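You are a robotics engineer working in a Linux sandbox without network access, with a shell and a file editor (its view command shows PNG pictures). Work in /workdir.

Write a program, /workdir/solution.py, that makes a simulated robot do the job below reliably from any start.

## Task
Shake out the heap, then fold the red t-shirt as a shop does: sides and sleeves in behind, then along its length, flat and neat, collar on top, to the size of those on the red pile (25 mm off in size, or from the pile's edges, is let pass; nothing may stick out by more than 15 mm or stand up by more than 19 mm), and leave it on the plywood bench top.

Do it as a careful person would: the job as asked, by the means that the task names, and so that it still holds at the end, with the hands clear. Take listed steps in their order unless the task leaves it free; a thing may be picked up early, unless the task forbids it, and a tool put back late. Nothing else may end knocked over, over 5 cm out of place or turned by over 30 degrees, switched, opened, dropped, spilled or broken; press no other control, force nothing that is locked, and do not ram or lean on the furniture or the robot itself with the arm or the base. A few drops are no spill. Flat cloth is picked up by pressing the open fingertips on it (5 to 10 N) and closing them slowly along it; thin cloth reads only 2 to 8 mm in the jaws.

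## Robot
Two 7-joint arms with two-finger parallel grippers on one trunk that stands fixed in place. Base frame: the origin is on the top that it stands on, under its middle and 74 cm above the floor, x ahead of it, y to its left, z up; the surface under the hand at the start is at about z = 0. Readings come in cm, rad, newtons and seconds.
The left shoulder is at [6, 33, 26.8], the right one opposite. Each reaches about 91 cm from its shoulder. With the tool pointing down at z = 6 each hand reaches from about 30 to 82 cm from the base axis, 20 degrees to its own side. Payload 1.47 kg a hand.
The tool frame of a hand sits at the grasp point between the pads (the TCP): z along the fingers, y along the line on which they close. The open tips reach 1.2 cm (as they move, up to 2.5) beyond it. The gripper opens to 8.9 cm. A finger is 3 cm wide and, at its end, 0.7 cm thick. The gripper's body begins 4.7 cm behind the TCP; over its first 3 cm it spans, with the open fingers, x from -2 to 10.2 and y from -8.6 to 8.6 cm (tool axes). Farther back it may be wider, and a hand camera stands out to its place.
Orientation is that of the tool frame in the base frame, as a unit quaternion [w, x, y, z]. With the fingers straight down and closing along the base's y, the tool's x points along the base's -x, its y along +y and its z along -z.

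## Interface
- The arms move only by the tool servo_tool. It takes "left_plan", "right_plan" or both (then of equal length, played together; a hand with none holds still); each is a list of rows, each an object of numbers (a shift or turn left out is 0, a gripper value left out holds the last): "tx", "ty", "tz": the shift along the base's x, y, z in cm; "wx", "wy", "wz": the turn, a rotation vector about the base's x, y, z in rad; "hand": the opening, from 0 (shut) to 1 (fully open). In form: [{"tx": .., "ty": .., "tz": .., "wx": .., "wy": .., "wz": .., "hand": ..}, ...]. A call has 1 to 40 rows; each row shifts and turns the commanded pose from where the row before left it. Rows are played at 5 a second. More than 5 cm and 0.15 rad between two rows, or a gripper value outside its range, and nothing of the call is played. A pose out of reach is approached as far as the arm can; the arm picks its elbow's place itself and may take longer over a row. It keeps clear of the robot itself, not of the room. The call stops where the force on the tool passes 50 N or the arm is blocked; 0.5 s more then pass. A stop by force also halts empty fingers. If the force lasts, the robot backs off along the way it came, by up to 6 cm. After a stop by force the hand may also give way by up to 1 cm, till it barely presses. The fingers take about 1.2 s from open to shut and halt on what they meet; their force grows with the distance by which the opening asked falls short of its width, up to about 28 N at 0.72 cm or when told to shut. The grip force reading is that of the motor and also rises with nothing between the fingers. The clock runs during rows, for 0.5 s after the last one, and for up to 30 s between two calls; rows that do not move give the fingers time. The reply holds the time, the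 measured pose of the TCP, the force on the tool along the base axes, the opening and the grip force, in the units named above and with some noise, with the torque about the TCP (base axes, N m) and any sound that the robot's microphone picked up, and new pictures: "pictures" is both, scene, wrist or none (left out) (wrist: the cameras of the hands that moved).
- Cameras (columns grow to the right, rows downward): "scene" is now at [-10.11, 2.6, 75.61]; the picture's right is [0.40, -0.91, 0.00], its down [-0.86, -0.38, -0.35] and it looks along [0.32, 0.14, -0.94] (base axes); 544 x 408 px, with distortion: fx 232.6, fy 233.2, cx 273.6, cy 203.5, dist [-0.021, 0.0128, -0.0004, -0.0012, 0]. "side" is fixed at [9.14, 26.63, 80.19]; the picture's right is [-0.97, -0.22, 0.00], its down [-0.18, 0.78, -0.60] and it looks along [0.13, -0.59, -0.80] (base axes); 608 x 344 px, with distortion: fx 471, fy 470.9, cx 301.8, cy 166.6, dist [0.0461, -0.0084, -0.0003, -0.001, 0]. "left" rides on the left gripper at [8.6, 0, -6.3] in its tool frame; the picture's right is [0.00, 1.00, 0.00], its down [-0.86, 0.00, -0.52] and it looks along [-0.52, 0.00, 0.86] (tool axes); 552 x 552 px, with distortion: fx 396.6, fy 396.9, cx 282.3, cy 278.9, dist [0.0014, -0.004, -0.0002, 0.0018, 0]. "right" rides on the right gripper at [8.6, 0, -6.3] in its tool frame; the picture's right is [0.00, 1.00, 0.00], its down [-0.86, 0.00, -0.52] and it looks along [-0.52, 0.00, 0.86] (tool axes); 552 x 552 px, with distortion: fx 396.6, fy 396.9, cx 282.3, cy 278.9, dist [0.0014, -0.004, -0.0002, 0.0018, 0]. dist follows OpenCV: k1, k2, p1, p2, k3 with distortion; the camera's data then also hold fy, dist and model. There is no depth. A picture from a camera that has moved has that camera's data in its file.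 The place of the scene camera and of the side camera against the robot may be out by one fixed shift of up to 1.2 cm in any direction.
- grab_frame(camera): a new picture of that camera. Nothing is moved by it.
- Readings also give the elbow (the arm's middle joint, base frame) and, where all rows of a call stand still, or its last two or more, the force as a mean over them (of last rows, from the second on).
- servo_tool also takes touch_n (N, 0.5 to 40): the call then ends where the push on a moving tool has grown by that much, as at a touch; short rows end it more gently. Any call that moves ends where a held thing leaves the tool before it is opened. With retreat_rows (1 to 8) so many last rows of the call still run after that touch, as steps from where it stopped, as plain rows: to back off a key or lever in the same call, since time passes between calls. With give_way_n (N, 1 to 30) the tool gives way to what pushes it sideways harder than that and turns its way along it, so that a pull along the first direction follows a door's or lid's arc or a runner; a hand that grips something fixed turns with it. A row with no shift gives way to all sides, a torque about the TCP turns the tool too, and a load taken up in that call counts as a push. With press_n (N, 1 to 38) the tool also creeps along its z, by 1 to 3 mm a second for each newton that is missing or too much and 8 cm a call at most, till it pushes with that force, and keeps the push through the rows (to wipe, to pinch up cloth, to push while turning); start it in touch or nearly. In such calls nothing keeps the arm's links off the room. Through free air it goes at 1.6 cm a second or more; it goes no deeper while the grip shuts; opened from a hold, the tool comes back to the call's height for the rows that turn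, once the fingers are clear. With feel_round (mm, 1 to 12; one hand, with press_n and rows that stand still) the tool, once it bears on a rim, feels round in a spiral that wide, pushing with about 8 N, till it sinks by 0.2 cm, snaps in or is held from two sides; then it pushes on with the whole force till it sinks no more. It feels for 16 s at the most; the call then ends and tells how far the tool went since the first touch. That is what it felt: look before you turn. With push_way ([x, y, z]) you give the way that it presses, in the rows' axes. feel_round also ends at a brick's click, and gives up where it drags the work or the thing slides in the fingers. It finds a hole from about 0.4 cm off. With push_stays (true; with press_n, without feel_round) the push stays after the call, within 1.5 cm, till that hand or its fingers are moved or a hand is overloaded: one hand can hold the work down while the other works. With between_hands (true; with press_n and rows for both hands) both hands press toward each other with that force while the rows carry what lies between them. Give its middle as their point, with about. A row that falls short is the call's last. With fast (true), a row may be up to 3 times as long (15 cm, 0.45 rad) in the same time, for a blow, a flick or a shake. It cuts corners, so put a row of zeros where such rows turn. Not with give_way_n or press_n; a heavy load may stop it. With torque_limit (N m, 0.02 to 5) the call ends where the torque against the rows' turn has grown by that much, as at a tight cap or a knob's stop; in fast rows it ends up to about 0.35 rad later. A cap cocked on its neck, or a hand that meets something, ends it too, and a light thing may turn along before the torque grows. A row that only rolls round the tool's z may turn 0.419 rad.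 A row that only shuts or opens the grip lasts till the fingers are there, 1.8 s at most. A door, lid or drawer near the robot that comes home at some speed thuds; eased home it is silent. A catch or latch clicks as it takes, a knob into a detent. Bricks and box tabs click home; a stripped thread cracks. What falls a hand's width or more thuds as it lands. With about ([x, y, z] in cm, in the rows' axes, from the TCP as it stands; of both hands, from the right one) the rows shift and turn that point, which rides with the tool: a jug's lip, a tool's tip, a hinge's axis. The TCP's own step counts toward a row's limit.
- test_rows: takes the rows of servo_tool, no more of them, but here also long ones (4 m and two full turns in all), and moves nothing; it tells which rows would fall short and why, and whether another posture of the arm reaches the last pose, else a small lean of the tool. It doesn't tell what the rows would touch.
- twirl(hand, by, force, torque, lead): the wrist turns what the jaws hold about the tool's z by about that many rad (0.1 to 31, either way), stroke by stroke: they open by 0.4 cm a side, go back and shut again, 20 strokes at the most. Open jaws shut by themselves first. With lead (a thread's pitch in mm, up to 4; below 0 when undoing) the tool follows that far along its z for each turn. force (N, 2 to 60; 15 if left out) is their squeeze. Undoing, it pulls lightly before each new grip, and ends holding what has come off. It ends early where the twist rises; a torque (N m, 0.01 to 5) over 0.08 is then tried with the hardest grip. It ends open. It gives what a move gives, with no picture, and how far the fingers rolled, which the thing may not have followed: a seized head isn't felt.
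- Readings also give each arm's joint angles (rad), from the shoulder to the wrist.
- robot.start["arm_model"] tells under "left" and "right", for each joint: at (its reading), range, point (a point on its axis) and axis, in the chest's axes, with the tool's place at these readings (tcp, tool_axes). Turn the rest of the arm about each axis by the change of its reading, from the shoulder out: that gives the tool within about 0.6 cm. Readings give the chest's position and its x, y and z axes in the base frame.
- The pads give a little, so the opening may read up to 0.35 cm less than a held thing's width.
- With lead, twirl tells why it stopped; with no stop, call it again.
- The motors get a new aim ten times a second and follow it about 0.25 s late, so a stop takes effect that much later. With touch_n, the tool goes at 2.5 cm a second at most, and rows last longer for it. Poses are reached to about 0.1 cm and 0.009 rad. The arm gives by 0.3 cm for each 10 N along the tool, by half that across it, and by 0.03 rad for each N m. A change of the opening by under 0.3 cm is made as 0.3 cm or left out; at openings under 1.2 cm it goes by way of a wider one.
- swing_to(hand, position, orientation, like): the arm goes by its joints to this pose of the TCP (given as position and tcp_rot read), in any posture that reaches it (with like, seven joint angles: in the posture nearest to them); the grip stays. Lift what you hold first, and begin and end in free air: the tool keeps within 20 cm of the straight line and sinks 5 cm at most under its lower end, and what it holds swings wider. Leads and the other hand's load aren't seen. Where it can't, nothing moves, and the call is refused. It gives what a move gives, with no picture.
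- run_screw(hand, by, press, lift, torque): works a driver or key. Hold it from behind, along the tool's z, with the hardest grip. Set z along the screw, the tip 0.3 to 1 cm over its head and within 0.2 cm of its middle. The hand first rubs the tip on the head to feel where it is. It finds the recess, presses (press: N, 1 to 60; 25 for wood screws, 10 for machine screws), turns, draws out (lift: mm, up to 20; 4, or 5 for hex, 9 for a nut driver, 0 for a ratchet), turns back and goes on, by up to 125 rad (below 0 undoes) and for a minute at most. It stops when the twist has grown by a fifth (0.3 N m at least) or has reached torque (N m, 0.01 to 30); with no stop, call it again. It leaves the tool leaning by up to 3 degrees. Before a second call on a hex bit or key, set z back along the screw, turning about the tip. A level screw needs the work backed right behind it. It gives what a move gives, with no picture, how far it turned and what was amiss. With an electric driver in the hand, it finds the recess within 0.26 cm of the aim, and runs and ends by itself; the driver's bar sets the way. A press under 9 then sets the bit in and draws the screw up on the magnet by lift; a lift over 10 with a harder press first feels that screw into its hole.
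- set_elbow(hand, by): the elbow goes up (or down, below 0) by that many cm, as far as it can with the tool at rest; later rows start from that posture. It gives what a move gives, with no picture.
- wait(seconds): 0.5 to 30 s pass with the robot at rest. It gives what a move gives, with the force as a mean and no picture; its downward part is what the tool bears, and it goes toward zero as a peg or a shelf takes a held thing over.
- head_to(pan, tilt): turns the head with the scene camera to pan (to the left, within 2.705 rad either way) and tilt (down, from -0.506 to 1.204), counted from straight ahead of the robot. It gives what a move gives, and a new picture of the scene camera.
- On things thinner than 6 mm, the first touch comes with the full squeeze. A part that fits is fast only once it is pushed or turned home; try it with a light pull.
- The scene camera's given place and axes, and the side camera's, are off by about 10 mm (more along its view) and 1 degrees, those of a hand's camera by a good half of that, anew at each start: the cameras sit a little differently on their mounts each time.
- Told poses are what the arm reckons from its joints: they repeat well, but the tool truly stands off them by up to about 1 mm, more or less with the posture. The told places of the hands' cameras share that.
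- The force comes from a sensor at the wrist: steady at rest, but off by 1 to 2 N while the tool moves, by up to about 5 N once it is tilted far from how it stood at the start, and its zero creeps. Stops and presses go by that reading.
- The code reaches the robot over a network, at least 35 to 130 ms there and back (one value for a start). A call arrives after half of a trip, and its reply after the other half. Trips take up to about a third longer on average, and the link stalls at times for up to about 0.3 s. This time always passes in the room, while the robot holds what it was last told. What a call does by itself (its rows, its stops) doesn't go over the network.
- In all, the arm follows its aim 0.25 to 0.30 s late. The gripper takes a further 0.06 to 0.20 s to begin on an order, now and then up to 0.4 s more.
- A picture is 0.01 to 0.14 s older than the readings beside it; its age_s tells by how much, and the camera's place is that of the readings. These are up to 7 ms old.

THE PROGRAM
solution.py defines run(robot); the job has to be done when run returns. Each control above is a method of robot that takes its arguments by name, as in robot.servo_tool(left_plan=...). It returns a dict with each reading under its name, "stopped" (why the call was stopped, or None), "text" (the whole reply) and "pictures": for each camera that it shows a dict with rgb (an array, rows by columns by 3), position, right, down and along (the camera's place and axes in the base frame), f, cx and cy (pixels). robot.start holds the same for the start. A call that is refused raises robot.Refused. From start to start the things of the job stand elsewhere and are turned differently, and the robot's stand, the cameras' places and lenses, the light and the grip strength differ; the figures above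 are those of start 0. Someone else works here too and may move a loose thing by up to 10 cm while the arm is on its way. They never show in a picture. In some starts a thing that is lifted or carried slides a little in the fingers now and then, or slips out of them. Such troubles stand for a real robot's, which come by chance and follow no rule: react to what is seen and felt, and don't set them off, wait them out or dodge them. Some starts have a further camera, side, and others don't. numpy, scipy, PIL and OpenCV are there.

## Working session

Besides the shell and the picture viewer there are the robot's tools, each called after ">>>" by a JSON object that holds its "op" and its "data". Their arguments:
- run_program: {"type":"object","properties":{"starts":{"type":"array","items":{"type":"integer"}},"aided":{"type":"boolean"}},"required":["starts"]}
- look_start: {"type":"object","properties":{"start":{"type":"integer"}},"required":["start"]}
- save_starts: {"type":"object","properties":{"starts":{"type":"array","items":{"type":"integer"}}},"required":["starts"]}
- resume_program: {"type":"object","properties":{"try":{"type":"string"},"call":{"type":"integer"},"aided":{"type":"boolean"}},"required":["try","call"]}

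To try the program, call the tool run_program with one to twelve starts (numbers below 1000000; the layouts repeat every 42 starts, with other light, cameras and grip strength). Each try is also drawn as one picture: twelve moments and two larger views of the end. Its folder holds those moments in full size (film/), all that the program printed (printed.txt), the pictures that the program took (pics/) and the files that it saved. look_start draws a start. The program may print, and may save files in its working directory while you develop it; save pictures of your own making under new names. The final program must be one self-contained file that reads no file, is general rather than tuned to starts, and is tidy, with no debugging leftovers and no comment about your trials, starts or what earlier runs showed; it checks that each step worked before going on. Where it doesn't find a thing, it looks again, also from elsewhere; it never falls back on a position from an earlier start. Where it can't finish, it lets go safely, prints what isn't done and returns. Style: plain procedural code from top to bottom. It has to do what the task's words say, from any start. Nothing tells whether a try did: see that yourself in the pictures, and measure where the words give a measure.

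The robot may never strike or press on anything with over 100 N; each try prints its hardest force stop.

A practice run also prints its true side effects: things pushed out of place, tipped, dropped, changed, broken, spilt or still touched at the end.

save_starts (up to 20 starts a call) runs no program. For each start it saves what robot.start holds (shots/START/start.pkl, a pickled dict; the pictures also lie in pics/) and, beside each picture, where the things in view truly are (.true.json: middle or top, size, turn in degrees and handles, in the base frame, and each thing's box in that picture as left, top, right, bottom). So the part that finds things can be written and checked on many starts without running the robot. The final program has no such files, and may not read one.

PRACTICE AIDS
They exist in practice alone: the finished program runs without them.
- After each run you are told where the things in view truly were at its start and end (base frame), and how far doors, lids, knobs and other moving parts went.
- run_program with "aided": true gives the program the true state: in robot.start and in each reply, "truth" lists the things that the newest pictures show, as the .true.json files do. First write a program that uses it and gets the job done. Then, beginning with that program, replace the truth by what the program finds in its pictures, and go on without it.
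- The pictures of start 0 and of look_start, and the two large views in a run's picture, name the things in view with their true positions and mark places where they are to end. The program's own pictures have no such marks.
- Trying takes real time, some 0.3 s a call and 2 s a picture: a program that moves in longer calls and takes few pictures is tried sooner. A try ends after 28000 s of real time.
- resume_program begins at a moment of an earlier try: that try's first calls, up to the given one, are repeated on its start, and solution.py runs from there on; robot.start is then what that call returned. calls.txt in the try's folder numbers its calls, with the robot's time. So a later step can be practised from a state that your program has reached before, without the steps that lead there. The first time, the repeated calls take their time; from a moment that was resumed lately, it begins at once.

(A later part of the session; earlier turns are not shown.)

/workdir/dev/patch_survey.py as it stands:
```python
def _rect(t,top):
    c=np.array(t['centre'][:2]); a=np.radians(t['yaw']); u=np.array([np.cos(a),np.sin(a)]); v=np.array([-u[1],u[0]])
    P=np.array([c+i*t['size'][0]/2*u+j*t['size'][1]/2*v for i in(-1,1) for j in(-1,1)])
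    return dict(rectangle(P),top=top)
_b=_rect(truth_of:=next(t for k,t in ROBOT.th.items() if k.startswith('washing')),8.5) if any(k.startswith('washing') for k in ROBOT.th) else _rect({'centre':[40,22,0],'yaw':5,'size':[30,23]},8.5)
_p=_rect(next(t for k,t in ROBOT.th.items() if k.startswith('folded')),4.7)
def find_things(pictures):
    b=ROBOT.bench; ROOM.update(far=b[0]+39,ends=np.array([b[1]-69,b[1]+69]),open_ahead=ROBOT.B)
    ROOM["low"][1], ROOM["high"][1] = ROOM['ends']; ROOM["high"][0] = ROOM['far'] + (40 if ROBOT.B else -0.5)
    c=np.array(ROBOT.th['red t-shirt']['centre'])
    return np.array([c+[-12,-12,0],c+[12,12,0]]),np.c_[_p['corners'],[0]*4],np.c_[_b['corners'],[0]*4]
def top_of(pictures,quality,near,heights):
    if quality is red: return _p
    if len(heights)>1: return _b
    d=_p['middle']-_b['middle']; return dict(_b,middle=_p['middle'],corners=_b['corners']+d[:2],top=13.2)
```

```bash
cd /workdir; cat dev/p/4_shirt* dev/devhead.py dev/patch_full.py
```

```text
# ---------------------------------------------------------------- reading the lying shirt
# Places on the bench are complex numbers here, x + iy; so are places on the shirt: up from the hem + i * across.

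CUT = np.array([0, 24.2j, 40 + 24.3j, 38.2 + 28.8j, 50 + 37j, 62 + 21.4j, 67.2 + 10j, 68.7 + 8.2j, 67.1 + 5.5j, 66.4])   # half the outline
FRONT_NECK = np.array([[58.7 - 1j, 58.9 + 2j, 60.25 + 4.7j, 63.2 + 7.6j], [60.9 - 1j, 61.1 + 1.7j, 62.1 + 3.8j, 64.2 + 5.7j]])
SLEEVE_SEAM = np.array([[60.5 + 21j, 56 + 20.5j, 50 + 20.8j, 44.5 + 22.3j]])


def flat(p):
    return np.asarray(p)[..., 0] + 1j * np.asarray(p)[..., 1]


def solid(z, height=0.0):
    return np.stack(np.broadcast_arrays(np.real(z), np.imag(z), height), -1).astype(float)


def traced(corners):
    """Points 1 cm apart round a clockwise outline, and the outward direction at each."""
    corners = np.r_[corners, corners[0]]
    along = np.r_[0, np.cumsum(abs(np.diff(corners)))]
    points = np.interp(np.arange(0.5, along[-1]), along, corners)
    ahead = np.roll(points, -1) - np.roll(points, 1)
    return points, 1j * ahead / (abs(ahead) + 1e-9)


OUTLINE, OUTWARD = traced(np.r_[CUT, CUT[-2:0:-1].conj()])
TELLING = np.where(OUTLINE.real > 60, 1.0, np.where(abs(OUTLINE.imag) > 24.2, 0.7, 0.4))   # how much a part tells of the shirt's place


def shirt_in(pictures):
    """The places on the bench that the shirt covers, and its rim as far as that is in view; None if it is not seen."""
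    points = grid(np.arange(5.0, ROOM["far"] + 8, 0.25), np.arange(*ROOM["ends"], 0.25), 0.4)
    low, high = ROOM["boxes"]["pile"]
    reds = np.where(((points > low - 1.0) & (points < high + 1.0)).all(-1), np.nan, merged(pictures, red, points))
    parts = blobs(cleaned(reds > 0.45, 3), 1000)
    if not parts:
        return None
    mask, places = parts[0].astype(np.uint8), flat(points)
    columns, rows = max(cv2.findContours(mask, cv2.RETR_EXTERNAL, cv2.CHAIN_APPROX_NONE)[0], key=len)[::-1, 0].T
    rim, outward = traced(cv2.blur(np.c_[places[rows, columns].real, places[rows, columns].imag], (1, 3)) @ [1, 1j])
    cells = (rim - places[0, 0]) / 0.25
    cells = np.round(cells.real).astype(int), np.round(cells.imag).astype(int)
    seen = cv2.dilate(np.isnan(reds).astype(np.uint8), np.ones((7, 7), np.uint8))[cells] == 0
    disc = cv2.getStructuringElement(cv2.MORPH_ELLIPSE, (41, 41)).astype(np.float32)
    fill = cv2.filter2D(mask.astype(np.float32), -1, disc / disc.sum(), borderType=cv2.BORDER_CONSTANT)[cells]
    if seen.sum() < 20:
        return None
    return {"places": places[parts[0]], "rim": rim[seen], "outward": outward[seen], "fill": fill[seen], "seen": seen.mean(), "pictures": pictures}


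def settle(shirt, weights, origin, turn):
    """Shift and turn the weighted parts of the outline onto the rim. Gives the new origin and turn, and how well each point fits."""
    points, outward = OUTLINE[weights > 0], OUTWARD[weights > 0]
    fits = np.zeros(len(OUTLINE))
    for reach in (3.0, 3.0, 2.0, 2.0, 1.5, 1.5):
        placed = origin + turn * points
        gaps = abs(placed[:, None] - shirt["rim"]) + 6 * over(abs(turn * outward[:, None] - shirt["outward"]) - 0.45)
        nearest = gaps.argmin(1)
        fits[weights > 0] = 1 / (1 + (gaps.min(1) / reach) ** 4)
        normal, pivot, trust = shirt["outward"][nearest].conj(), placed.mean(), (weights * fits)[weights > 0]
        effects = np.c_[normal.real, -normal.imag, (0.05j * (placed - pivot) * normal).real]
        step = np.linalg.solve(effects.T * trust @ effects + 0.3 * np.eye(3), effects.T * trust @ ((shirt["rim"][nearest] - placed) * normal).real)
        origin, turn = pivot + step[0] + 1j * step[1] + (origin - pivot) * np.exp(0.05j * step[2]), turn * np.exp(0.05j * step[2])
    return origin, turn, fits


def placings(shirt):
    """The likeliest ways in which the whole outline may lie along parts of the rim, as origin and turn."""
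    pivot = 50.0
    needed = shirt["outward"][:, None] / OUTWARD
    rim, point = np.indices(needed.shape).reshape(2, -1)
    steps = np.round(np.degrees(np.angle(needed.ravel())) / 4).astype(int)
    corner, votes = shirt["rim"].mean() - 60 - 60j, np.zeros(90 * 120 * 120)
    for slant in range(-4, 5):
        step = (steps + slant) % 90
        place = shirt["rim"][rim] - np.exp(1j * np.radians(4 * np.arange(90)))[step] * (OUTLINE[point] - pivot) - corner
        cell = (step * 120 + np.clip(place.real, 0, 119).astype(int)) * 120 + np.clip(place.imag, 0, 119).astype(int)
        votes += np.bincount(cell, TELLING[point], len(votes))
    votes = np.array([cv2.GaussianBlur(layer, (0, 0), 1.0)[3:-3, 3:-3] for layer in votes.reshape(90, 120, 120).astype(np.float32)])
    found = []
    for _ in range(6):
        step, row, column = np.unravel_index(votes.argmax(), votes.shape)
        turn = np.exp(1j * np.radians(4 * step))
        found.append((corner + row + 3.5 + 1j * (column + 3.5) - pivot * turn, turn))
        votes[np.arange(step - 4, step + 5) % 90, max(row - 9, 0):row + 10, max(column - 9, 0):column + 10] = 0
    return found


def seam_depth(pictures, origin, turn, side, seams):
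    """How much darker the cloth is along seams of one side than close beside them, in percent."""
    lines = np.array([np.interp(np.linspace(0, 3, 25), range(4), seam.real + 1j * side * seam.imag) for seam in seams])
    beside = 0.5j * np.exp(1j * np.angle(np.gradient(lines, axis=1))).ravel()
    shifts = flat(grid(np.arange(-0.9, 1.0, 0.15), np.arange(-0.9, 1.0, 0.15), 0)).reshape(-1, 1)
    depths = [0.0]
    for picture in pictures:
        left, on, right = (sample(picture, log_colours(picture)[..., 0], solid(origin + turn * (lines.ravel() + shifts + k * beside), 0.4)) for k in (-1, 0, 1))
        dips = np.nan_to_num(100 * (np.minimum(left, right) - on), nan=-1.0)
        depths.append(np.median(dips, axis=1).max())
    return max(depths)


def read_cut(shirt):
    """How the shirt lies, if its collar and a shoulder lie open: its origin, its turn, and how well each shoulder is seen."""
    finds = []
    for start in placings(shirt):
        origin, turn, whole = settle(shirt, TELLING, *start)
        origin, turn, fits = settle(shirt, 1.0 * (OUTLINE.real > 55), origin, turn)
        shoulders = {side: fits[(side * OUTLINE.imag > 0) & (OUTLINE.real > 61)].mean() for side in (1, -1)}
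        seam = max(seam_depth(shirt["pictures"], origin, turn, side, SLEEVE_SEAM) for side in (1, -1))
        if max(shoulders.values()) > 0.75:
            finds.append((whole @ TELLING + 3 * min(seam, 6.0), {"origin": origin, "turn": turn, "shoulders": shoulders}))
    log('  cuts', [(round(f[0]), np.round(list(f[1]['shoulders'].values()), 2).tolist()) for f in sorted(finds, key=lambda f: -f[0])[:4]])  # DEV
    score, cut = max(finds, key=lambda find: find[0], default=(0, None))
    return cut if score > 70 else None


def read_spread(shirt, collar):
    """How the shirt lies across the bench with its collar on the side of the hand collar, and where its near side is to fold.

    Gives its origin, its turn, the side that is near, and the places to pinch at the shoulder and at the hem.
    """
    side, line = SIDE[collar], ROOM["size"][1] / 2
    top = (OUTLINE.real > 62.5) & (side * OUTLINE.imag > -10)
    hem = (OUTLINE.real < 1) & (abs(OUTLINE.imag - 3 * side) < 11)
    flank = (OUTLINE.real < 62.5) & (side * OUTLINE.imag > 19)
    weights = top + 0.5 * hem + 0.2 * flank
    far_shoulder = ROOM["lay_end"] + 1j * side * np.percentile(side * shirt["places"].imag, 99.5)
    starts = [(far_shoulder + shift - turn * (67.5 - 1j * side * line), turn)
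              for turn in 1j * side * np.exp(1j * np.radians([-9, -3, 3, 9])) for shift in (-4.0, 0.0, 4.0)]
    origin, turn, fits = max((settle(shirt, weights, *start) for start in starts), key=lambda find: find[2] @ weights)
    rim = (shirt["rim"] - origin) / turn
    hem_rim = rim.real[(abs(side * rim.imag - line) < 3.0) & (rim.real < 7)]
    log('  spread', np.round(origin, 1), np.degrees(np.angle(turn)).round(1), 'fits', fits[top].mean().round(2), fits[hem].mean().round(2), fits[flank].mean().round(2), 'hem', hem_rim.round(1))  # DEV
    if fits[top].mean() < 0.7 or len(hem_rim) < 4:
        raise Mishap("the shirt does not lie spread out")
    shoulder, hem = (origin + turn * (up + 1j * side * (line - 0.3)) for up in (62.9, np.median(hem_rim) + 2.0))
    return {"origin": origin, "turn": turn, "side": side, "shoulder": shoulder, "hem": hem}


def corner_of(shirt, way):
    """The corner of the lying shirt that is farthest along way, the sharper the better, and the direction from it inward."""
    tip = shirt["rim"][((shirt["rim"] / way).real * abs(way) - 14 * shirt["fill"]).argmax()]
    return edge_at(shirt, tip)


def edge_at(shirt, place):
    """The point of the shirt's rim that is nearest to a place, and the direction from it inward."""
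    tip = shirt["rim"][abs(shirt["rim"] - place).argmin()]
    inward = shirt["places"][abs(shirt["places"] - tip) < 6.0].mean() - tip
    return tip, inward / abs(inward)


def measure(shirt, along):
    """The rectangle of the folded shirt, whose collar points about along: its middle, direction and size, and what sticks out."""
    for _ in range(2):
        rim, outward = shirt["rim"] / along, shirt["outward"] / along
        flanks = [rim[side * outward.imag > 0.9] for side in (1, -1)]
        if min(map(len, flanks)) < 15:
            raise Mishap("the shirt has no straight sides")
        along *= np.exp(1j * np.mean([np.polyfit(flank.real, flank.imag, 1)[0] for flank in flanks]))
    rim, outward = shirt["rim"] / along, shirt["outward"] / along
    reaches = [(rim / way).real[(outward / way).real > 0.7] for way in (1, -1, 1j, -1j)]
    if min(map(len, reaches)) < 10:
        raise Mishap("the shirt has no square ends")
    top, bottom, left, right = (np.percentile(reach, share) for reach, share in zip(reaches, (90, 50, 50, 50)))
    beyond = max((rim / way).real.max() - edge for way, edge in zip((1, -1, 1j, -1j), (top, bottom, left, right)))
    log('  measured', np.round([top + bottom, left + right, beyond], 1), 'turn', np.degrees(np.angle(along)).round(1), 'spreads', [np.round(np.percentile(r, [0, 10, 90, 100]) - np.median(r), 1).tolist() for r in reaches])  # DEV
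    return {"middle": along * (top - bottom + 1j * (left - right)) / 2, "along": along, "length": top + bottom, "width": left + right, "beyond": beyond}
import time as _time, sys as _sys, pickle as _pickle
np.set_printoptions(suppress=True, precision=1, linewidth=200)
DEV = {'n': 0, 'last': {}, 'truth': {}}
def log(*a):
    with open('log.txt', 'a') as f:
        print(*a, file=f)
def truth(name='red t-shirt'):
    for k, v in DEV['truth'].items():
        if k.startswith(name): return v
def _note(r, tag, args=None):
    t = _time.time()
    log(f"#{DEV['n']} [{t-DEV.setdefault('t0',t):5.0f} cpu {_time.process_time():.1f}] {r.get('clock')} {tag} {r.get('stopped') or ''} {'WARN ' + str(DEV['warn']) if DEV.get('warn') else ''} {'SOUND '+str([l for l in r['text'].splitlines() if 'sound' in l or 'heard' in l]) if ('sound' in r['text'] or 'heard' in r['text']) else ''}")
    with open('calls.pkl', 'ab') as f:
        _pickle.dump(dict({k: v for k, v in r.items() if k != 'pictures'}, n=DEV['n'], tag=tag, args=args, pictures={c: {k: v for k, v in p.items() if k != 'rgb'} for c, p in (r.get('pictures') or {}).items()},
                          ROOM=dict(ROOM) if r.get('pictures') else None), f)
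    if args and 'carry' in tag and 'left_plan' in args and 'right_plan' in args: log('      yawed', [round(np.degrees(sum(w['wz'] for w in args[h + '_plan']))) for h in HANDS], 'fingers', [np.round(Rotation.from_quat(np.roll(r[h+'_tcp_rot'], -1)).as_matrix()[:2, 2], 1).tolist() for h in HANDS], 'jaws', [round(np.degrees(np.arctan(np.divide(*Rotation.from_quat(np.roll(r[h+'_tcp_rot'], -1)).as_matrix()[1::-1, 1] + 1e-6)))) for h in HANDS])
    DEV['n'] += 1; DEV['warn'] = {}
    for h in HANDS:
        if h + '_position' not in r: continue
        v = np.r_[r[h + '_joint angles'], r[h + '_grip_width']]
        if h not in DEV['last'] or np.abs(v - DEV['last'][h]).max() > 0.01:
            log(f"    {h[0]} {r[h+'_position']} F {r.get(h+'_mean force', r[h+'_wrist_force'])} w {r[h+'_grip_width']}/{r[h+'_grasp_force']} q {[round(v,1) for v in r[h+'_joint angles']]} el {[round(v) for v in r[h+'_elbow']]} off {np.linalg.norm(posture(h, np.array(r[h+'_position']), Rotation.from_quat(np.roll(r[h+'_tcp_rot'], -1)).as_matrix())[0][2] - r[h+'_elbow']):.0f} tilt {angle(Rotation.from_quat(np.roll(r[h+'_tcp_rot'], -1)).as_matrix()[:,2], -UP):.0f}")
        DEV['last'][h] = v
    if r.get('pictures'):
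        for th in r.get('truth', []):
            DEV['truth'][th['name']] = th
            if th['name'] == 'red t-shirt': log('    T', th['own_corners'], 'neck', th['neck'], 'open', th['lies_open'], 'top', th['top_z'], 'box', th.get('corners') if th['lies_open'] < 0.62 and th['top_z'] < 9 else '', {k: v for k, v in th.items() if k not in ('name', 'own_corners', 'neck', 'lies_open', 'top_z', 'box', 'corners', 'centre')} or '')
            if th['name'].startswith('washing') and th['centre'] != DEV.get('basket'):
                DEV['basket'] = th['centre']; log('    B', th['centre'], th['yaw'], 'tilt', th['tilt'])
class Logged:
    def __init__(s, robot):
        s._r = robot; s.start = robot.start; s.Refused = robot.Refused
        _note(robot.start, 'start')
    def __getattr__(s, name):
        f = getattr(s._r, name)
        def call(**k):
            fr = _sys._getframe(1); names = []
            while fr and fr.f_code.co_name != 'run' and len(names) < 4:
                names.append(fr.f_code.co_name); fr = fr.f_back
            n = len(k.get('left_plan') or k.get('right_plan') or [])
            try: r = f(**k)
            except s.Refused as e:
                log('REFUSED', name, names, e); raise
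            _note(r, f"{name if name != 'servo_tool' else str(n)+'rows'} {'<'.join(x for x in names if x != 'move')}", k)
            return r
        return call
def log_plan(hand, depth, short, balls, clash, way):
    v = {'walls': (depth.max(), 0.5), 'short': (short.max(), 2.5), 'clash': (clash, 2)}
    for name, (low, high) in ROOM['boxes'].items():
        d = over(BALL_RADII - np.linalg.norm(over(low - balls) + over(balls - high), axis=-1))[..., 3:].max(0)
        v[f'{name}/{d.argmax()+3}'] = d.max(), 1.0
    W = DEV.setdefault('warn', {})
    for k, (x, lim) in v.items():
        if x > lim: W[hand[0] + ' ' + k] = max(round(float(x), 1), W.get(hand[0] + ' ' + k, 0))
    if way[1]: W[hand[0] + ' long'] = 1
def log_grip(hand):
    if not truth(): return
    d = np.linalg.norm(np.array(truth()['own_corners']) - tips(hand), axis=1)
    log('  grip', hand, ['H0', 'H1', 'S1', 'S0'][d.argmin()], round(d.min(), 1))
def true_front_up():
    if not truth(): return None
    c = np.array(truth()['own_corners'])
    return np.cross(c[1] - c[0], np.array(truth()['neck']) - c[:2].mean(0))[2] > 0
exec(open('/workdir/dev/patch_survey.py').read())
_S={'last':'heap','n':0,'w':int(os.environ.get('W',1)),'looks':0}
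def find_basket(robot,near):
    look_closely(robot,near,near[2]); return near,_b['axis']
_full=np.r_[CUT, CUT[-2:0:-1].conj()]
def _frames():
    f=sys._getframe(1); d={}
    while f: d.setdefault(f.f_code.co_name,f.f_locals); f=f.f_back
    return d
def _shape():
    F=_frames(); m,f=ROOM['middle'],ROOM['lay_end']
    if 'take_lowest' in F:
        c=F['take_lowest']; t=c['travel']; d=t/abs(t); n=c['start']+4*d
        return [n,n+25*d+12j*d,n+25*d-12j*d]
    if 'take_trailing' in F:
        c=F['spread']; s,y=c['side'],c['y']
        return [27+1j*(y+9*s),27+1j*(y-37*s),55+1j*(y-20*s),55+1j*(y+9*s)]
    if 'shake_out' in F:
        w=_S['w']; _S['w']=-w if F['shake_out']['cut'] is None else w
        if F['shake_out']['cut'] is not None: w=-np.sign(F['shake_out']['cut']['turn'].imag)
        t=np.exp(1j*w*np.radians(139)); y=F['shake_out']['y']
        P=(_full-(25-6.4j*w))*t+f+1j*y
        return np.clip(P.real,22,f)+1j*P.imag
    for k in('spread','turn_over'):
        if k in F:
            w=SIDE[F[k].get('holder') or F[k]['collar']]
            P=f-14.2+1j*m+(_full-34.3)*1j*w
            return np.clip(P.real,22.5,f)+1j*P.imag
    if 'fold_sides' in F:
        w=SIDE[F['fold_sides']['collar']]; f=F['fold_sides']['far']
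        P=f-14.2+1j*m+(_full-34.3)*1j*w
        return np.clip(P.real,f-28.5,f)+1j*P.imag
    if 'fold_length' in F:
        return F['fold_length']['home']+np.array([-18-14j,-18+14j,18+14j,18-14j])
    h=flat(np.array(ROBOT.th['red t-shirt']['centre'])); return h+12*np.exp(1j*np.arange(0,6.2,.7))
def merged(pictures,quality,points):
    P=(np.array(_shape())-flat(points[0,0]))*4
    m=np.zeros(points.shape[:2],np.uint8); cv2.fillPoly(m,[np.round(np.c_[P.imag,P.real]).astype(np.int32)],1)
    return m.astype(float)
def seam_depth(pictures,origin,turn,side,seams):
    if seams is SLEEVE_SEAM: return 8.0
    _S['looks']+=1
    return 4.0*(_S['looks']>1)
def true_front_up(): return None
def log_grip(h): pass
_st=M.servo_tool
def _servo(s,**k):
    if k.get('touch_n')==3.0:
        F=_frames(); L=75 if 'shake_out' in F else 35.6 if F['draw_taut']['height']>70 else 62
        n=max(1,int(L-np.linalg.norm(tips('left')-tips('right'))))
        for h in HANDS: k[h+'_plan']=k[h+'_plan'][:n]
    if k.get('touch_n')==7.0:
        for h in HANDS:
            if h+'_plan' in k: k[h+'_plan']=k[h+'_plan'][:5]
    r=_st(s,**k)
    r['pictures']={h:{'rgb':None,'position':tips(h)} for h in HANDS if h+'_plan' in k} if k.get('pictures') in('wrist','both') else {}
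    r.pop('truth',None)
    return r
M.servo_tool=_servo
for h in HANDS: ROBOT.r[h+'_grasp_force']=0
_lc=look_closely
def look_closely(*a,**k):
    r=_lc(*a,**k)
    for h in HANDS: ROBOT.r[h+'_grasp_force']=NOW[h+'_grasp_force']=0
    return r
_lr=look_round
def look_round(*a):
    r=_lr(*a)
    for h in HANDS: ROBOT.r[h+'_grasp_force']=NOW[h+'_grasp_force']=0
    return r
if os.environ.get('ROWS'):
    _put=M.put
    def _pp(s,h,p,R,q=None):
        e,pts=_put(s,h,p,R,q)
        _S[h]=_S.get(h,0)+1
        if DEV['n'] in eval(os.environ['ROWS']) and _S[h]%2==0 and h[0] in os.environ.get('H','lr'):
            log('   row',h[0],np.round(p),'fing',np.round(R[:,2],1),'cam',np.round(R[:,0],1),'q',np.round(s.r[h+'_joint angles'],1),'model',np.round(posture(h,np.array(p),R)[2],1),round(float(posture(h,np.array(p),R)[1])),round(e,1))
        return e,pts
    M.put=_pp
```

```bash
cd /workdir; sed -n '/^def jerks/,/^def neck_seam/p' dev/p_015/5_cloth.py; cat dev/tops.py dev/brief.py
```

```text
"""python3 dev/tops.py RUN 'start:call,call ...' | start:@tagpart  -> top views"""
exec(open('/workdir/dev/replay.py').read())
def top(r,xr=(10,76),yr=None,step=0.2,z=0.5,cams=('left','right')):
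    ps=[p for c,p in r['pictures'].items() if c in cams]
    c=r['T']['centre'][1] if r['T'] else np.mean([p['position'][1] for p in ps])
    yr=yr or (c+42,c-42)
    pts=grid(np.arange(xr[1],xr[0],-step),np.arange(yr[0],yr[1],-step),z)
    L=np.array([np.dstack([sample(p,p['rgb'][...,k].astype(np.float32),pts) for k in range(3)]) for p in ps])
    d=np.array([np.linalg.norm(pts-np.array(p['position']),axis=-1) for p in ps])+1e3*np.isnan(L[...,0])
    im=np.nan_to_num(np.take_along_axis(L,d.argmin(0)[None,...,None],0)[0]); im=np.ascontiguousarray((255*(im/255)**0.7).astype(np.uint8))
    if r['T']:
        for nm,q in zip(['H0','H1','S1','S0','N'],r['T']['own_corners']+[r['T']['neck']]):
            u=(int((yr[0]-q[1])/step),int((xr[1]-q[0])/step)); cv2.circle(im,u,2,(0,255,255),-1); cv2.putText(im,nm,(u[0]+3,u[1]),0,0.35,(0,255,255),1)
    return im
if __name__=='__main__':
    run_=sys.argv[1]; ims=[]
    for a in sys.argv[2].split():
        s,w=a.split(':'); calls=open_run(f'{run_}_start{s}')
        ns=[r['n'] for r in calls if w[1:] in r['tag'] and ('left' in r['pictures'] or 'right' in r['pictures'])] if w[0]=='@' else [int(x) for x in w.split(',')]
        if w[0]=='@': ns=ns[int(os.environ.get('SKIP',0)):]
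        for n in ns:
            r=calls[n]; at_call(calls,n)
            if os.environ.get('CAM'): ims+=[label(r['pictures'][c]['rgb'],f'{s} #{n} {c} {r["tag"]}') for c in os.environ['CAM'].split(',') if c in r['pictures']]
            else: ims.append(label(top(r,step=float(os.environ.get('STEP',0.2))),f'{s} #{n} {r["tag"]}'))
    sheet(ims,int(os.environ.get('COLS',4)),scale=float(os.environ.get('SC',1)))
import sys,re
run=sys.argv[1]
for s in sys.argv[2].split():
    out=[]; t=''
    for l in open(f'/workdir/runs/{run}_start{s}/log.txt'):
        l=l.rstrip().replace("'",'')
        if l.startswith('#'):
            p=l.split(); t=p[0]
            if 'stopped' in l and 'as much as was asked' not in l: out.append(f'[{t} STOP {l.split("stopped")[1][:70]}]')
            if 'SOUND' in l: out.append(f'[{t} SOUND]')
            m=re.search(r'WARN (\{.*\})',l)
            if m and 'W' in sys.argv[3:]: out.append(f'[{t} {m.group(1)}]')
        elif l.startswith('  grip'): p=l.split(); out.append(f'{p[1][0]}{p[2]}:{float(p[3]):.0f}')
        elif l.startswith('  length ') and 'fold' not in l: out.append('L'+l.split()[1])
        elif l.startswith('  cuts'): out.append(f'{t}cut'+(re.match(r'\[\((\d+)',l[7:]) or [0,'-'])[1]+'\n    ')
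        elif l.startswith('  shoulders'): out.append('SH'+str(min(map(float,re.findall(r'\(([\d.]+),',l)))))
        elif l.startswith(('  spread','  neck','  measured','MISHAP','  hem','{')): out.append(f'{t} '+l.strip()[:int(next((a for a in sys.argv[3:] if a.isdigit()),70))]+'\n    ')
    print(f'== {s}:',' '.join(out))
```

```bash
cd /workdir; ls dev/p_015; grep -n "def " dev/p_015/*cloth* | head -40; python3 dev/brief.py 016 '0 1 2 5 6 11' 60
```

```text
0_head.py
1_arms.py
2_eyes.py
3_survey.py
4_shirt.py
5_cloth.py
patch_full.py
x_full.py
9:def tips(hand):
14:def holding(fingers=-UP, weight=0.3, jaws=None):
19:def lead(keys, step):
31:def release(away=None):
39:def look_down(robot, near, first=()):
50:def look_at(robot, hand, near, first):
60:def find_shirt(robot, near, away=None):
73:def pinch(robot, grips, opening=4.5, give=False):
95:def across_corner(tip, inward):
101:def pick_up(robot, shirt):
117:def take_lowest(robot, holder):
147:def level(span, place, height, **more):
152:def shake(robot, span, place, height):
166:def lay(robot, span, y, depth, end, jaws=None, first=()):
177:def shake_out(robot, shirt, cut):
201:def turn_over(robot, shirt, cut):
231:def fold_near_side(robot, shirt, cut, edge):
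254:def fold_length(robot, shirt):
== 0: #0 {stretch: 1.0, more: 1.0, pull: 2.0, shape: arc, inset: 3.2,
     lH0:3 rS1:2 L72.3 #38cut37
     rS1:17 lH0:2 L64.4 #51cut-
     rS1:2 lH0:3 L70.4 #64cut109
     SH0.7 L33.9 #71 hem [23.1 -4.j  22.8-12.1j  1.  +0.1j]
     rH0:11 L65.3 #78 spread (54.2-35.4j) 90.4 fits 0.95 0.95 0.49 hem [ 0.1 -0.1 
     #79 neck 0.0 true front False
     #84 spread (41.9-32.4j) 81.6 fits 0.9 0.99 0.57 hem [-0.6 -0.5 -
     #85 neck 3.6 true front True
     #91 measured [68.5 30.9  1.2] turn 89.9 spreads [[-2.5, -1.3, 1.
     #96 measured [37.9 41.   2.7] turn -1.7 spreads [[-6.3, -3.6, 1.
    
== 1: #0 {stretch: 1.0, more: 2.5, pull: 2.0, shape: chord, inset: 3.
     lH0:9 rS1:2 L59.0 #40cut37
     rS1:7 lH1:2 L60.0 #54cut58
     rS0:21 lH1:2 L66.8 #67cut54
    
== 2: #0 {stretch: 1.0, more: 1.0, pull: 0.0, shape: arc, inset: 1.9,
     lS1:3 rH0:3 L60.1 #39cut41
     lS1:2 rH0:2 L76.4 #52cut-
     lS1:12 rH0:2 L68.3 #65cut55
     lS1:5 rH0:3 L62.1 #78 MISHAP the shoulders were not found
    
== 5: #0 {stretch: 1.0, more: 1.0, pull: 2.0, shape: arc, inset: 1.9,
     #26 MISHAP the fingers did not catch the shirt
     lS1:1 rH0:2 L66.0 #40cut38
     lS1:13 rH1:1 L63.5 #53cut52
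     lS1:11 rH1:3 L58.9 #66cut42
     lS0:6 rH1:3 L60.1 #79 MISHAP the shoulders were not found
    
== 6: #0 {stretch: 1.0, more: 1.0, pull: 2.0, shape: chord, inset: 3.
     #25 MISHAP the fingers did not catch the shirt
     lS1:4 rH0:3 L62.0 #40cut73
     SH5.7 L33.4 #47 MISHAP the shirts end was not seen
     #49cut35
     lS1:4 rH0:2 L67.4 #64cut88
     SH4.3 L32.3 #71 hem [28.8-18.8j 30.4-12.2j  0.8 -0.6j]
     rH1:1 L60.1 #78 spread (41.3-78.2j) 90.6 fits 0.79 0.0 0.2 hem []
     #78 MISHAP the shirt does not lie spread out
     #79cut49
    
== 11: #0 {stretch: 1.0, more: 1.0, pull: 0.0, shape: chord, inset: 1.
     lS1:4 rH0:2 L76.8 #37cut80
     SH2.0 [#41 STOP  in row 11 (right hand): the held thing left the tool; the commanded p] #41 MISHAP a move stopped in row 11 (right hand): the held thing
     #43cut37
     rH1:4 lS0:1 L76.9 #56cut80
     SH2.7 L24.1 #63 hem [26.6+2.7j 26.5-5.6j  1. +0.j ]
     rH0:6 L60.8 #71 spread (35.2-36j) 79.3 fits 0.86 0.26 0.12 hem [0.6 0.3 1.2 
     #72 neck 0.0 true front False
     #79 spread (37.2-30j) 79.2 fits 0.69 0.8 0.51 hem [1.2 1.2 1.3 1
     #79 MISHAP the shirt does not lie spread out
    
```

```bash
cd /workdir; sed -n '115,232p' dev/p_015/5_cloth.py; ls runs | tr '\n' ' '; python3 dev/brief.py 015 "$(ls runs | grep ^015_start | sed 's/015_start//' | tr '\n' ' ')" 50
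```

```text
def take_lowest(robot, holder):
    """Let the shirt hang from one hand, trail its lowest end onto the bench and take that with the other hand.

    Gives about how much cloth there is between the hands.
    """
    hand, side = OTHER[holder], SIDE[holder]
    end = ROOM["far"] + 2.0 if ROOM["open_ahead"] else min(56.0, ROOM["far"] - 9.0)
    end += 1j * np.clip(25.0 * side, *ROOM["free"] + [6, -5])
    start = 27.0 + 1j * np.clip(end.imag - 42.0 * side, -20.0, 20.0)
    travel, height = end - start, 84.0 - abs(end - start)
    way = [solid(0.5 * (flat(tips(holder)) + start), max(45.0, tips(holder)[2])), solid(start, 84.0), solid(start, 82.0),
           solid(start + 0.7 * travel, 82.0 - 0.62 * abs(travel)), solid(end, height - 3)]
    aside = solid(45.0 + 1j * (start.imag - 34.0 * side), 40.0)
    first = [{"open": {hand: 3.5}, "rows": 3 if holds(hand) else 1}] + lead([{holder: point, hand: aside} for point in way], 8.0)
    for tries_left in (2, 1, 0):
        shirt = shirt_in(look_at(robot, hand, start + 10 * travel / abs(travel), first))
        if not shirt:
            raise Mishap("the shirt's end was not seen")
        tip, inward = corner_of(shirt, -travel)
        log('  corner', np.round(tip, 1))  # DEV
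        try:
            pinch(robot, {hand: across_corner(tip, inward)})
            log_grip(hand)  # DEV
            return abs(end - tip) + height - 3
        except Mishap:
            if not tries_left:
                raise
            first = [{"open": {hand: 3.5}, "rows": 3}, {hand: shifted(hand, 9 * UP), "step": 4.5}]


def level(span, place, height, **more):
    """A key with both hands level, span apart."""
    return dict({hand: solid(place + 0.5j * SIDE[hand] * span, height) for hand in HANDS}, **more)


def shake(robot, span, place, height):
    """Raise the shirt in both hands, span apart at first, draw it taut and shake it. Gives the length of the held edge."""
    move(robot, *lead([level(span, place, height), level(span + 16, place, height, step=99.0)], 8.0)[:-1])
    apart = {hand: shifted(hand, min(14.0, 41.0 - span / 2) * SIDE[hand] * LEFT) for hand in HANDS}
    move(robot, dict(apart, step=0.5), touch_n=3.0, pictures='scene')
    length = np.linalg.norm(tips("left") - tips("right"))
    log('  length', round(length, 1))  # DEV
    jerks = [dict({hand: shifted(hand, -by * SIDE[hand] * LEFT + dz * UP) for hand in HANDS}, step=14.0) for by, dz in ((4, -10), (1, 0))]
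    move(robot, *jerks * 2, {})
    if not all(map(holds, HANDS)):
        raise Mishap("the shirt slipped while it was shaken")
    return length


def lay(robot, span, y, depth, end, jaws=None, first=()):
    """Lay the shirt, which hangs by depth from both hands, away from the robot, so that the hands come down at x = end."""
    near = max(NEAREST, end - depth)
    laid = end - near + (2.5 if jaws == 1j else 0.0)
    forward = holding(0.7 * AHEAD - UP, 0.6, jaws)
    keys = [level(span, x + 1j * y, z, rating=holding(jaws=jaws)) for x, z in (*first, (near + 4, depth + 2), (near, laid))]
    for t, h in ((0.33, 0.755), (0.6, 0.53), (0.845, 0.27), (0.96, 0.08), (1.0, 0.0)):
        keys.append(level(span, near + t * (end - near) + 1j * y, 1.7 + h * (laid - 1.7), rating=forward if t > 0.5 else holding(jaws=jaws)))
    move(robot, *lead(keys, 7.0), pictures=DEV.get('pics', 'none'))


def shake_out(robot, shirt, cut):
    """Get the shirt into the hands by its two farthest ends, shake it and lay it down. Gives where it lies."""
    if cut:
        holder = ROOM["collar_hand"]
        sleeve = on_shirt(cut, "upper", 50.0, 37.0)
        pinch(robot, {holder: across_corner(*corner_of(shirt, sleeve - on_shirt(cut, "upper", 46.0, 20.0)))})
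    elif rectangle(solid(shirt["places"]))["length"] > 55 and len(ROOM["missed"]) < 2:
        holder = ROOM["hem_hand"]
        ROOM["missed"].append(corner_of(shirt, -1.0)[0])
        pinch(robot, {holder: across_corner(*corner_of(shirt, -1.0))})
    else:
        holder = OTHER[pick_up(robot, shirt)]
        take_lowest(robot, OTHER[holder])
    log_grip(holder)  # DEV
    ROOM["missed"].clear()
    span = np.clip(take_lowest(robot, holder) - 16.0, 40.0, 60.0)
    y = np.clip(0.0, *ROOM["free"] + [38, -38])
    span = shake(robot, span, 42.0 + 1j * y, 58.0)
    lay(robot, span - 1.5, y, 37.0, min(60.0, ROOM["side_fold"] - 3.0), first=[(28.0, 52.0)])
    return 43.0 + 1j * y


# ---------------------------------------------------------------- folding

def turn_over(robot, shirt, cut):
    """Lift the shirt by the line of its open side's fold and lay it on its other face, with that side folded in on top.

    Gives the directions in which the hands are to let go.
    """
    hem, collar, way, line = ROOM["hem_hand"], ROOM["collar_hand"], ROOM["way"], ROOM["size"][1] / 2
    end, y = ROOM["side_fold"] - 2.0, ROOM["middle"] - way
    along, inward = cut["upper"][1], -1j * cut["side"] * cut["upper"][1]
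    lengthwise = DEV['var']['jaws'] == 'y'
    if lengthwise:
        grips = {collar: (on_shirt(cut, "upper", 61.9, line + 1.5), -along)}
    else:
        grips = {collar: (on_shirt(cut, "upper", 63.0, line + 2.25), inward)}
    if not cut["lower"]:
        tip, toward = corner_of(shirt, -along - 0.5 * inward)
        pinch(robot, {collar: (on_shirt(cut, "upper", 63.0, line), inward), hem: across_corner(tip, toward)})
        log_grip(hem)  # DEV
        span = shake(robot, min(abs(flat(tips(hem) - tips(collar))), 60.0) - 2.0, 36.0 + 1j * y, 62.0)
        lay(robot, span - 1.5, y, 50.0, end, first=[(27.0, 59.0)])
        return None
    if lengthwise:
        grips[hem] = on_shirt(cut, "lower", 2.5, line + 1.5), cut["lower"][1]
    else:
        grips[hem] = on_shirt(cut, "lower", 1.9, line + 2.25), inward
    pinch(robot, grips, give=True)
    span = abs(flat(tips(hem) - tips(collar))) + DEV['var']['stretch']
    lay(robot, span, y, 51.0, end, 1j if lengthwise else 1.0, first=[(29.0, 25.0), (27.0, 59.0)])
    return {hand: 1j * SIDE[hand] if lengthwise else 1.0 for hand in HANDS}


def fold_near_side(robot, shirt, cut, edge):
    """Turn the open side and its sleeve over onto the back. Gives the directions in which the hands are to let go."""
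004_start11 005_start1 006_start1 006_start16 006_start2 006_start3 007_start1 007_start11 007_start13 007_start16 007_start19 007_start2 007_start3 007_start5 008_start0 008_start1 008_start11 008_start15 008_start17 008_start19 008_start21 008_start23 008_start25 008_start28 008_start39 008_start6 009_start0 009_start1 009_start11 009_start15 009_start17 009_start19 009_start2 009_start21 009_start23 009_start39 009_start5 009_start6 010_start0 010_start1 010_start11 010_start15 010_start17 010_start19 010_start2 010_start21 010_start23 010_start39 010_start5 010_start6 011_start15 011_start19 011_start21 011_start23 011_start39 011_start57 011_start61 011_start63 011_start65 011_start81 012_start0 012_start1 012_start11 012_start15 012_start17 012_start19 012_start2 012_start21 012_start23 012_start39 012_start5 012_start6 013_start1 014_start2 015_start0 015_start1 015_start11 015_start15 015_start17 015_start19 015_start2 015_start21 015_start23 015_start39 015_start5 015_start6 016_start0 016_start1 016_start11 016_start15 016_start17 016_start19 016_start2 016_start21 016_start23 016_start39 016_start5 016_start6 == 0: #0 {jaws: x, stretch: 1.5, opening: 4.5, arc: 1.0, in
     #23cut25
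     lH0:4 lH0:4 rS1:2 L72.4 #38cut93
     lS1:0 rH0:2 L73.6 #48cut96
     rH0:2 L67.2 #55 {jaws: x, stretch: 1.5, opening: 4.5, arc: 1.0, in
     #56cut95
     #60 {jaws: x, stretch: 1.5, opening: 4.5, arc: 1.0, in
     #61cut109
     #64 {jaws: y, stretch: 1.5, opening: 4.5, arc: 1.0, in
     #66cut108
     #84 MISHAP the basket was not seen
     [#92 STOP  in row 18 (right hand): the held thing left the tool; the commanded p] #92 MISHAP a move stopped in row 18 (right hand): the 
    
== 1: #0 {jaws: y, stretch: 1.5, opening: 4.5, arc: 1.0, in
     #23cut24
     lH0:3 lH0:3 rS1:1 L76.2 #38cut108
     lS0:1 rS1:1 L72.4 #49cut-
     rH1:4 lS0:0 L69.1 #59cut97
     rH1:7 L53.3 #66 {jaws: x, stretch: 1.5, opening: 4.5, arc: 1.0, in
     #67cut56
     rH0:11 lS0:13 L59.1
== 11: #0 {jaws: x, stretch: 0.5, opening: 3.6, arc: 0.6, in
     #23cut25
     lS1:3 lS1:3 rH0:2 L75.2 #37cut82
     rS0:1 lS1:1 L71.8 #48cut44
     rS0:0 rS0:0 lH1:2 L81.4 #63cut83
     lH1:3 L72.5 #69 {jaws: x, stretch: 0.5, opening: 3.6, arc: 0.6, in
     #73 MISHAP the shirt was not seen
     #78 MISHAP the shirt was not seen
     #82 MISHAP the shirt was not seen
     #86 MISHAP the shirt was not seen
     #91 MISHAP the shirt was not seen
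     #95 MISHAP the shirt was not seen
     #99 MISHAP the shirt was not seen
     #103 MISHAP the shirt was not seen
     #107 MISHAP the shirt was not seen
     #112 MISHAP the shirt was not seen
     #116 MISHAP the shirt was not seen
     #120 MISHAP the shirt was not seen
     #124 MISHAP the shirt was not seen
     #128 MISHAP the shirt was not seen
     #132 MISHAP the shirt was not seen
     #137 MISHAP the shirt was not seen
     #141 MISHAP the shirt was not seen
     #145 MISHAP the shirt was not seen
     #149 MISHAP the shirt was not seen
     #153 MISHAP the shirt was not seen
     #158 MISHAP the shirt was not seen
     #162 MISHAP the shirt was not seen
     #166 MISHAP the shirt was not seen
     #170 MISHAP the shirt was not seen
     #174 MISHAP the shirt was not seen
     #178 MISHAP the shirt was not seen
     #182 MISHAP the shirt was not seen
     #188 MISHAP the shirt was not seen
     #192 MISHAP the shirt was not seen
     #196 MISHAP the shirt was not seen
     #200 MISHAP the shirt was not seen
     #204 MISHAP the shirt was not seen
     #209 MISHAP the shirt was not seen
     #213 MISHAP the shirt was not seen
     #217 MISHAP the shirt was not seen
     #221 MISHAP the shirt was not seen
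    
== 15: #0 {jaws: y, stretch: 1.5, opening: 3.6, arc: 0.6, in
     #23cut25
     lH0:3 lH0:3 rS1:2 L77.0 #38cut110
     lS0:3 rS1:2 L56.5 #48cut-
     rH0:2 lS1:1 L68.1 #58cut47
     rH1:2 lS0:2 L74.6 #69cut80
     rH1:2 [#74 STOP  in row 14 (left hand): the held thing left the tool; the commanded po] #74 MISHAP a move stopped in row 14 (left hand): the h
    
== 17: #0 {jaws: y, stretch: 0.5, opening: 4.5, arc: 0.6, in
     #23cut24
     lS1:6 lS1:6 rH0:2 L64.6 #37cut87
     rH0:2 L60.8 #43 {jaws: y, stretch: 0.5, opening: 4.5, arc: 0.6, in
     #44cut68
     #48 {jaws: y, stretch: 0.5, opening: 4.5, arc: 0.6, in
     #49cut78
     #52 {jaws: x, stretch: 0.5, opening: 4.5, arc: 0.6, in
     #53cut51
     rS1:11 lH0:3 L57.4 #65cut47
     rS0:7 lH1:8 L52.1
== 19: #0 {jaws: y, stretch: 1.5, opening: 3.6, arc: 0.6, in
     #23cut27
     lH0:3 lH0:3 rS1:1 L76.2 #36cut78
     lH0:4 L73.9 #42 {jaws: y, stretch: 1.5, opening: 3.6, arc: 0.6, in
     #43cut85
     lH0:4 L62.2 #50 {jaws: y, stretch: 1.5, opening: 3.6, arc: 0.6, in
     #51cut64
     lS1:8 rH0:2 L75.1 #62cut69
     rH1:0 lS0:6 L74.2
== 2: #0 {jaws: x, stretch: 1.5, opening: 3.6, arc: 0.6, in
     #24cut27
     lS1:2 lS1:2 rH0:2 L70.1 #39cut86
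     rH0:1 L64.0 #45 {jaws: y, stretch: 1.5, opening: 3.6, arc: 0.6, in
     #46cut44
     rS1:0 lH0:2 L80.8 #58cut112
     lS0:2 rH1:2 L58.1 #69cut43
     rS1:10 lS0:6 L57.2
== 21: #0 {jaws: y, stretch: 1.5, opening: 4.5, arc: 1.0, in
     #24cut30
     lH0:3 lH0:3 rS1:0 L75.7 #37cut111
     lS0:1 rH1:4 L58.1 #47cut51
     rS1:17 lH0:2 L56.6 #57cut49
     rH1:2 lH0:2 L46.2 #67cut50
     rS1:9 rS1:9 lH0:2 L72.6
== 23: #0 {jaws: y, stretch: 0.5, opening: 3.6, arc: 0.6, in
     #23cut25
     #26 MISHAP the left arm has no room
     #27cut26
     #29 MISHAP the left arm has no room
     #30cut26
     #32 MISHAP the left arm has no room
     #33cut26
     #35 MISHAP the left arm has no room
     #36cut29
     #38 MISHAP the left arm has no room
     #39cut28
     #41 MISHAP the left arm has no room
     #42cut28
     #44 MISHAP the left arm has no room
     #45cut30
     #47 MISHAP the left arm has no room
     #48cut28
     #50 MISHAP the left arm has no room
     #51cut27
     #53 MISHAP the left arm has no room
     #54cut27
     #56 MISHAP the left arm has no room
     #57cut27
     #59 MISHAP the left arm has no room
     #60cut28
     #62 MISHAP the left arm has no room
     #63cut29
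     #65 MISHAP the left arm has no room
     #66cut29
     #69 MISHAP the left arm has no room
    
== 39: #0 {jaws: x, stretch: 1.5, opening: 4.5, arc: 1.0, in
     #23cut27
     lH0:2 lH0:2 rS1:2 L74.7 #38cut86
     #39 MISHAP a hand did not get down to the shirt
     #40cut83
     #41 MISHAP a hand did not get down to the shirt
     #43cut94
     #44 MISHAP a hand did not get down to the shirt
     #45cut83
     #46 MISHAP a hand did not get down to the shirt
     #47cut85
     #48 MISHAP a hand did not get down to the shirt
     #51cut93
     #52 MISHAP a hand did not get down to the shirt
     #54 MISHAP the left arm has no room
     #57cut89
     #58 MISHAP a hand did not get down to the shirt
     #60cut91
     #61 MISHAP a hand did not get down to the shirt
     #62cut87
     #63 MISHAP a hand did not get down to the shirt
     #66cut86
     #67 MISHAP a hand did not get down to the shirt
     #70cut88
     #71 MISHAP a hand did not get down to the shirt
     #72cut92
     #73 MISHAP a hand did not get down to the shirt
     #74cut83
     #75 MISHAP a hand did not get down to the shirt
     #76cut87
     #77 MISHAP a hand did not get down to the shirt
     #78cut90
     #79 MISHAP a hand did not get down to the shirt
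     #80cut89
     #81 MISHAP a hand did not get down to the shirt
     #82cut86
     #83 MISHAP a hand did not get down to the shirt
     #85cut95
     #86 MISHAP a hand did not get down to the shirt
     #87cut87
     #88 MISHAP a hand did not get down to the shirt
     #91cut93
     #92 MISHAP a hand did not get down to the shirt
     #95cut85
     #96 MISHAP a hand did not get down to the shirt
     #97cut86
     #98 MISHAP a hand did not get down to the shirt
     #99cut89
     #100 MISHAP a hand did not get down to the shirt
     #101cut84
     #102 MISHAP a hand did not get down to the shirt
     #103cut88
     #104 MISHAP a hand did not get down to the shirt
     #105cut90
     #106 MISHAP a hand did not get down to the shirt
     #107cut88
     #108 MISHAP a hand did not get down to the shirt
     #109cut84
     #110 MISHAP a hand did not get down to the shirt
     #113cut93
     #114 MISHAP a hand did not get down to the shirt
     #115cut86
     #116 MISHAP a hand did not get down to the shirt
     #117cut87
     #118 MISHAP a hand did not get down to the shirt
     #119cut88
     #120 MISHAP a hand did not get down to the shirt
     #121cut83
     #122 MISHAP a hand did not get down to the shirt
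     #125cut91
     #126 MISHAP a hand did not get down to the shirt
     #127cut84
     #128 MISHAP a hand did not get down to the shirt
     #129cut87
     #130 MISHAP a hand did not get down to the shirt
     #131cut87
     #132 MISHAP a hand did not get down to the shirt
     #133cut87
     #134 MISHAP a hand did not get down to the shirt
    
== 5: #0 {jaws: x, stretch: 1.5, opening: 4.5, arc: 0.6, in
     #23cut29
     #26 MISHAP the fingers did not catch the shirt
     #27cut26
     lS1:2 lS1:2 rH1:3 L51.4 #41cut64
     rH0:4 lS1:11 L69.9 #51cut-
     rH1:2 [#54 STOP  in row 8 (right hand): the held thing left the tool; the commanded po] #54 MISHAP a move stopped in row 8 (right hand): the h
     #55cut32
     rH1:1 lS0:1 L64.2 #65cut31
     rH0:1 lS0:13 L67.6
== 6: #0 {jaws: x, stretch: 1.5, opening: 3.6, arc: 1.0, in
     #23cut25
     lS1:3 lS1:3 rH1:2 L64.0 #37cut49
     rH0:1 lS0:9 L58.4 #49cut79
     rH1:3 L62.8 #56 {jaws: y, stretch: 1.5, opening: 3.6, arc: 1.0, in
     #57cut42
     rH0:2 lS0:17 L59.2 #68cut48
     rS0:1 lH0:1 L54.8
```

```bash
cd /workdir; grep -B7 -m2 'no room' runs/016_start17/log.txt | cut -c1-220; grep -A3 '^#9[01] ' runs/016_start0/log.txt | grep -E '^#|  T' | cut -c1-330; grep '^  work' runs/016_start*/log.txt | cut -c10-200
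```

```text
    T [[43.0, -30.3, 0.6], [55.9, -28.8, 1.6], [45.4, 24.0, 1.6], [32.3, 17.1, 0.1]] neck [61.8, 29.3, 0.1] open 0.51 top 4.4 box [[30.1, 21.1, 1.1], [36.6, -31.0, 1.3], [62.5, -31.1, 1.0], [61.5, 32.2, 3.2]] 
#50 [ 1960 cpu 9.5] 172.4 12rows look_down<find_shirt<shake_out  WARN {'l walls': 0.9, 'r walls': 0.9} 
    l [32.76, 16.79, 58.04] F [0.2, -0.1, 0.4] w 3.48/0.0 q [0.1, -0.5, 0.3, 1.5, 0.0, 1.8, 0.4] el [-4, 33, 55] off 7 tilt 20
    r [32.64, -15.18, 58.15] F [0.3, -1.1, -0.9] w 3.51/0.1 q [-0.0, -0.5, 0.4, 1.5, 0.1, 1.8, 0.4] el [-4, -31, 55] off 9 tilt 20
    T [[43.0, -30.3, 0.6], [55.6, -28.7, 1.8], [45.3, 24.0, 1.6], [32.3, 17.1, 0.1]] neck [61.5, 30.0, 0.2] open 0.53 top 4.4 box [[36.6, -31.0, 1.3], [63.5, -31.6, 1.7], [67.2, 32.6, 0.4], [30.0, 21.0, 1.0]] 
  cuts [(89, [0.96, 0.28]), (48, [0.47, 0.82]), (41, [0.78, 0.0]), (41, [0.0, 0.78])]
  shoulders [(15.8, 'left'), (10.3, 'left'), (8.8, 'right'), (16.1, 'right')]
MISHAP the left arm has no room
--
#64 [ 2567 cpu 12.0] 219.5 set_elbow carry<spread<fold_shirt   
    l [35.51, 34.52, 63.48] F [0.4, -1.6, -0.7] w 0.29/3.9 q [0.1, -0.3, -0.6, 1.4, 0.8, 2.1, -1.4] el [0, 37, 56] off 7 tilt 51
#65 [ 2627 cpu 12.1] 223.6 17rows carry<spread<fold_shirt  WARN {'l walls': 1.0, 'r walls': 1.0} 
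      yawed [-17, -17] fingers [[-0.0, -0.0], [0.0, 0.0]] jaws [0, 0]
    l [62.48, 34.65, 4.15] F [0.1, -0.9, 0.4] w 0.29/4.3 q [0.1, 0.6, -0.1, 1.8, 0.1, 0.8, -1.7] el [26, 32, 49] off 2 tilt 0
    r [62.54, -31.64, 4.19] F [-0.2, 0.8, 0.4] w 0.32/21.8 q [-0.1, 0.6, 0.1, 1.8, -0.1, 0.7, 1.6] el [26, -34, 49] off 1 tilt 0
    T [[57.6, 33.8, 0.5], [22.4, 24.4, 0.2], [17.9, -22.3, 0.1], [54.6, -16.0, 0.1]] neck [52.3, -33.2, 0.2] open 0.76 top 4.4 box  
MISHAP the left arm has no room
#90 [ 3926 cpu 17.3] 324.9 12rows carry<fold_sides<fold_shirt   
#91 [ 3942 cpu 17.4] 328.9 12rows look_down<find_shirt<fold_sides   
    T [[30.2, -31.6, 0.4], [50.9, -30.8, 0.2], [35.9, 19.3, 0.1], [42.4, 23.4, 0.6]] neck [39.9, 35.0, 0.2] open 0.58 top 3.2 box [[24.8, 31.4, 2.4], [25.2, -32.1, 1.0], [56.3, -29.6, 0.2], [54.0, 32.8, 1.0]] 
start0/log.txt:  work {'free': [-44.3, 45.5], 'size': [36.5, 28.6], 'middle': 0.0, 'lay_end': 63.0, 'last': -9.2} [-44.3   7.1]
start1/log.txt:  work {'free': [-50.0, 40.5], 'size': [36.8, 28.5], 'middle': 0.0, 'lay_end': 63.0, 'last': -3.4} [-50.   12.9]
start11/log.txt:  work {'free': [-45.5, 43.7], 'size': [36.2, 27.9], 'middle': 0.0, 'lay_end': 57.0, 'last': 12.4} [-3.5 43.7]
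start15/log.txt:  work {'free': [-38.4, 40.0], 'size': [36.7, 28.3], 'middle': 0.0, 'lay_end': 63.0, 'last': -14.3} [-38.4   1.8]
start17/log.txt:  work {'free': [-37.2, 40.3], 'size': [36.6, 28.3], 'middle': 0.0, 'lay_end': 62.5, 'last': -12.4} [-37.2   3.8]
start19/log.txt:  work {'free': [-45.0, 40.3], 'size': [36.4, 28.3], 'middle': 0.0, 'lay_end': 57.5, 'last': 6.4} [-9.7 40.3]
start2/log.txt:  work {'free': [-48.7, 39.5], 'size': [36.3, 28.3], 'middle': 0.0, 'lay_end': 63.0, 'last': -17.0} [-48.7  -0.9]
start21/log.txt:  work {'free': [-48.0, 40.0], 'size': [36.4, 28.4], 'middle': 0.0, 'lay_end': 63.0, 'last': -17.3} [-48.   -1.1]
start23/log.txt:  work {'free': [-85.5, -0.3], 'size': [36.4, 28.4], 'middle': -35.7, 'lay_end': 56.5, 'last': -16.5} [-42.5  -0.3]
start39/log.txt:  work {'free': [-75.0, 12.9], 'size': [36.4, 28.2], 'middle': -22.5, 'lay_end': 56.5, 'last': -3.2} [-42.8  12.9]
start5/log.txt:  work {'free': [-75.0, 15.8], 'size': [35.8, 28.1], 'middle': -19.5, 'lay_end': 57.0, 'last': -0.2} [-36.7  15.8]
start6/log.txt:  work {'free': [-75.0, 2.7], 'size': [36.6, 28.5], 'middle': -32.6, 'lay_end': 57.0, 'last': -13.5} [-35.9   2.7]
```

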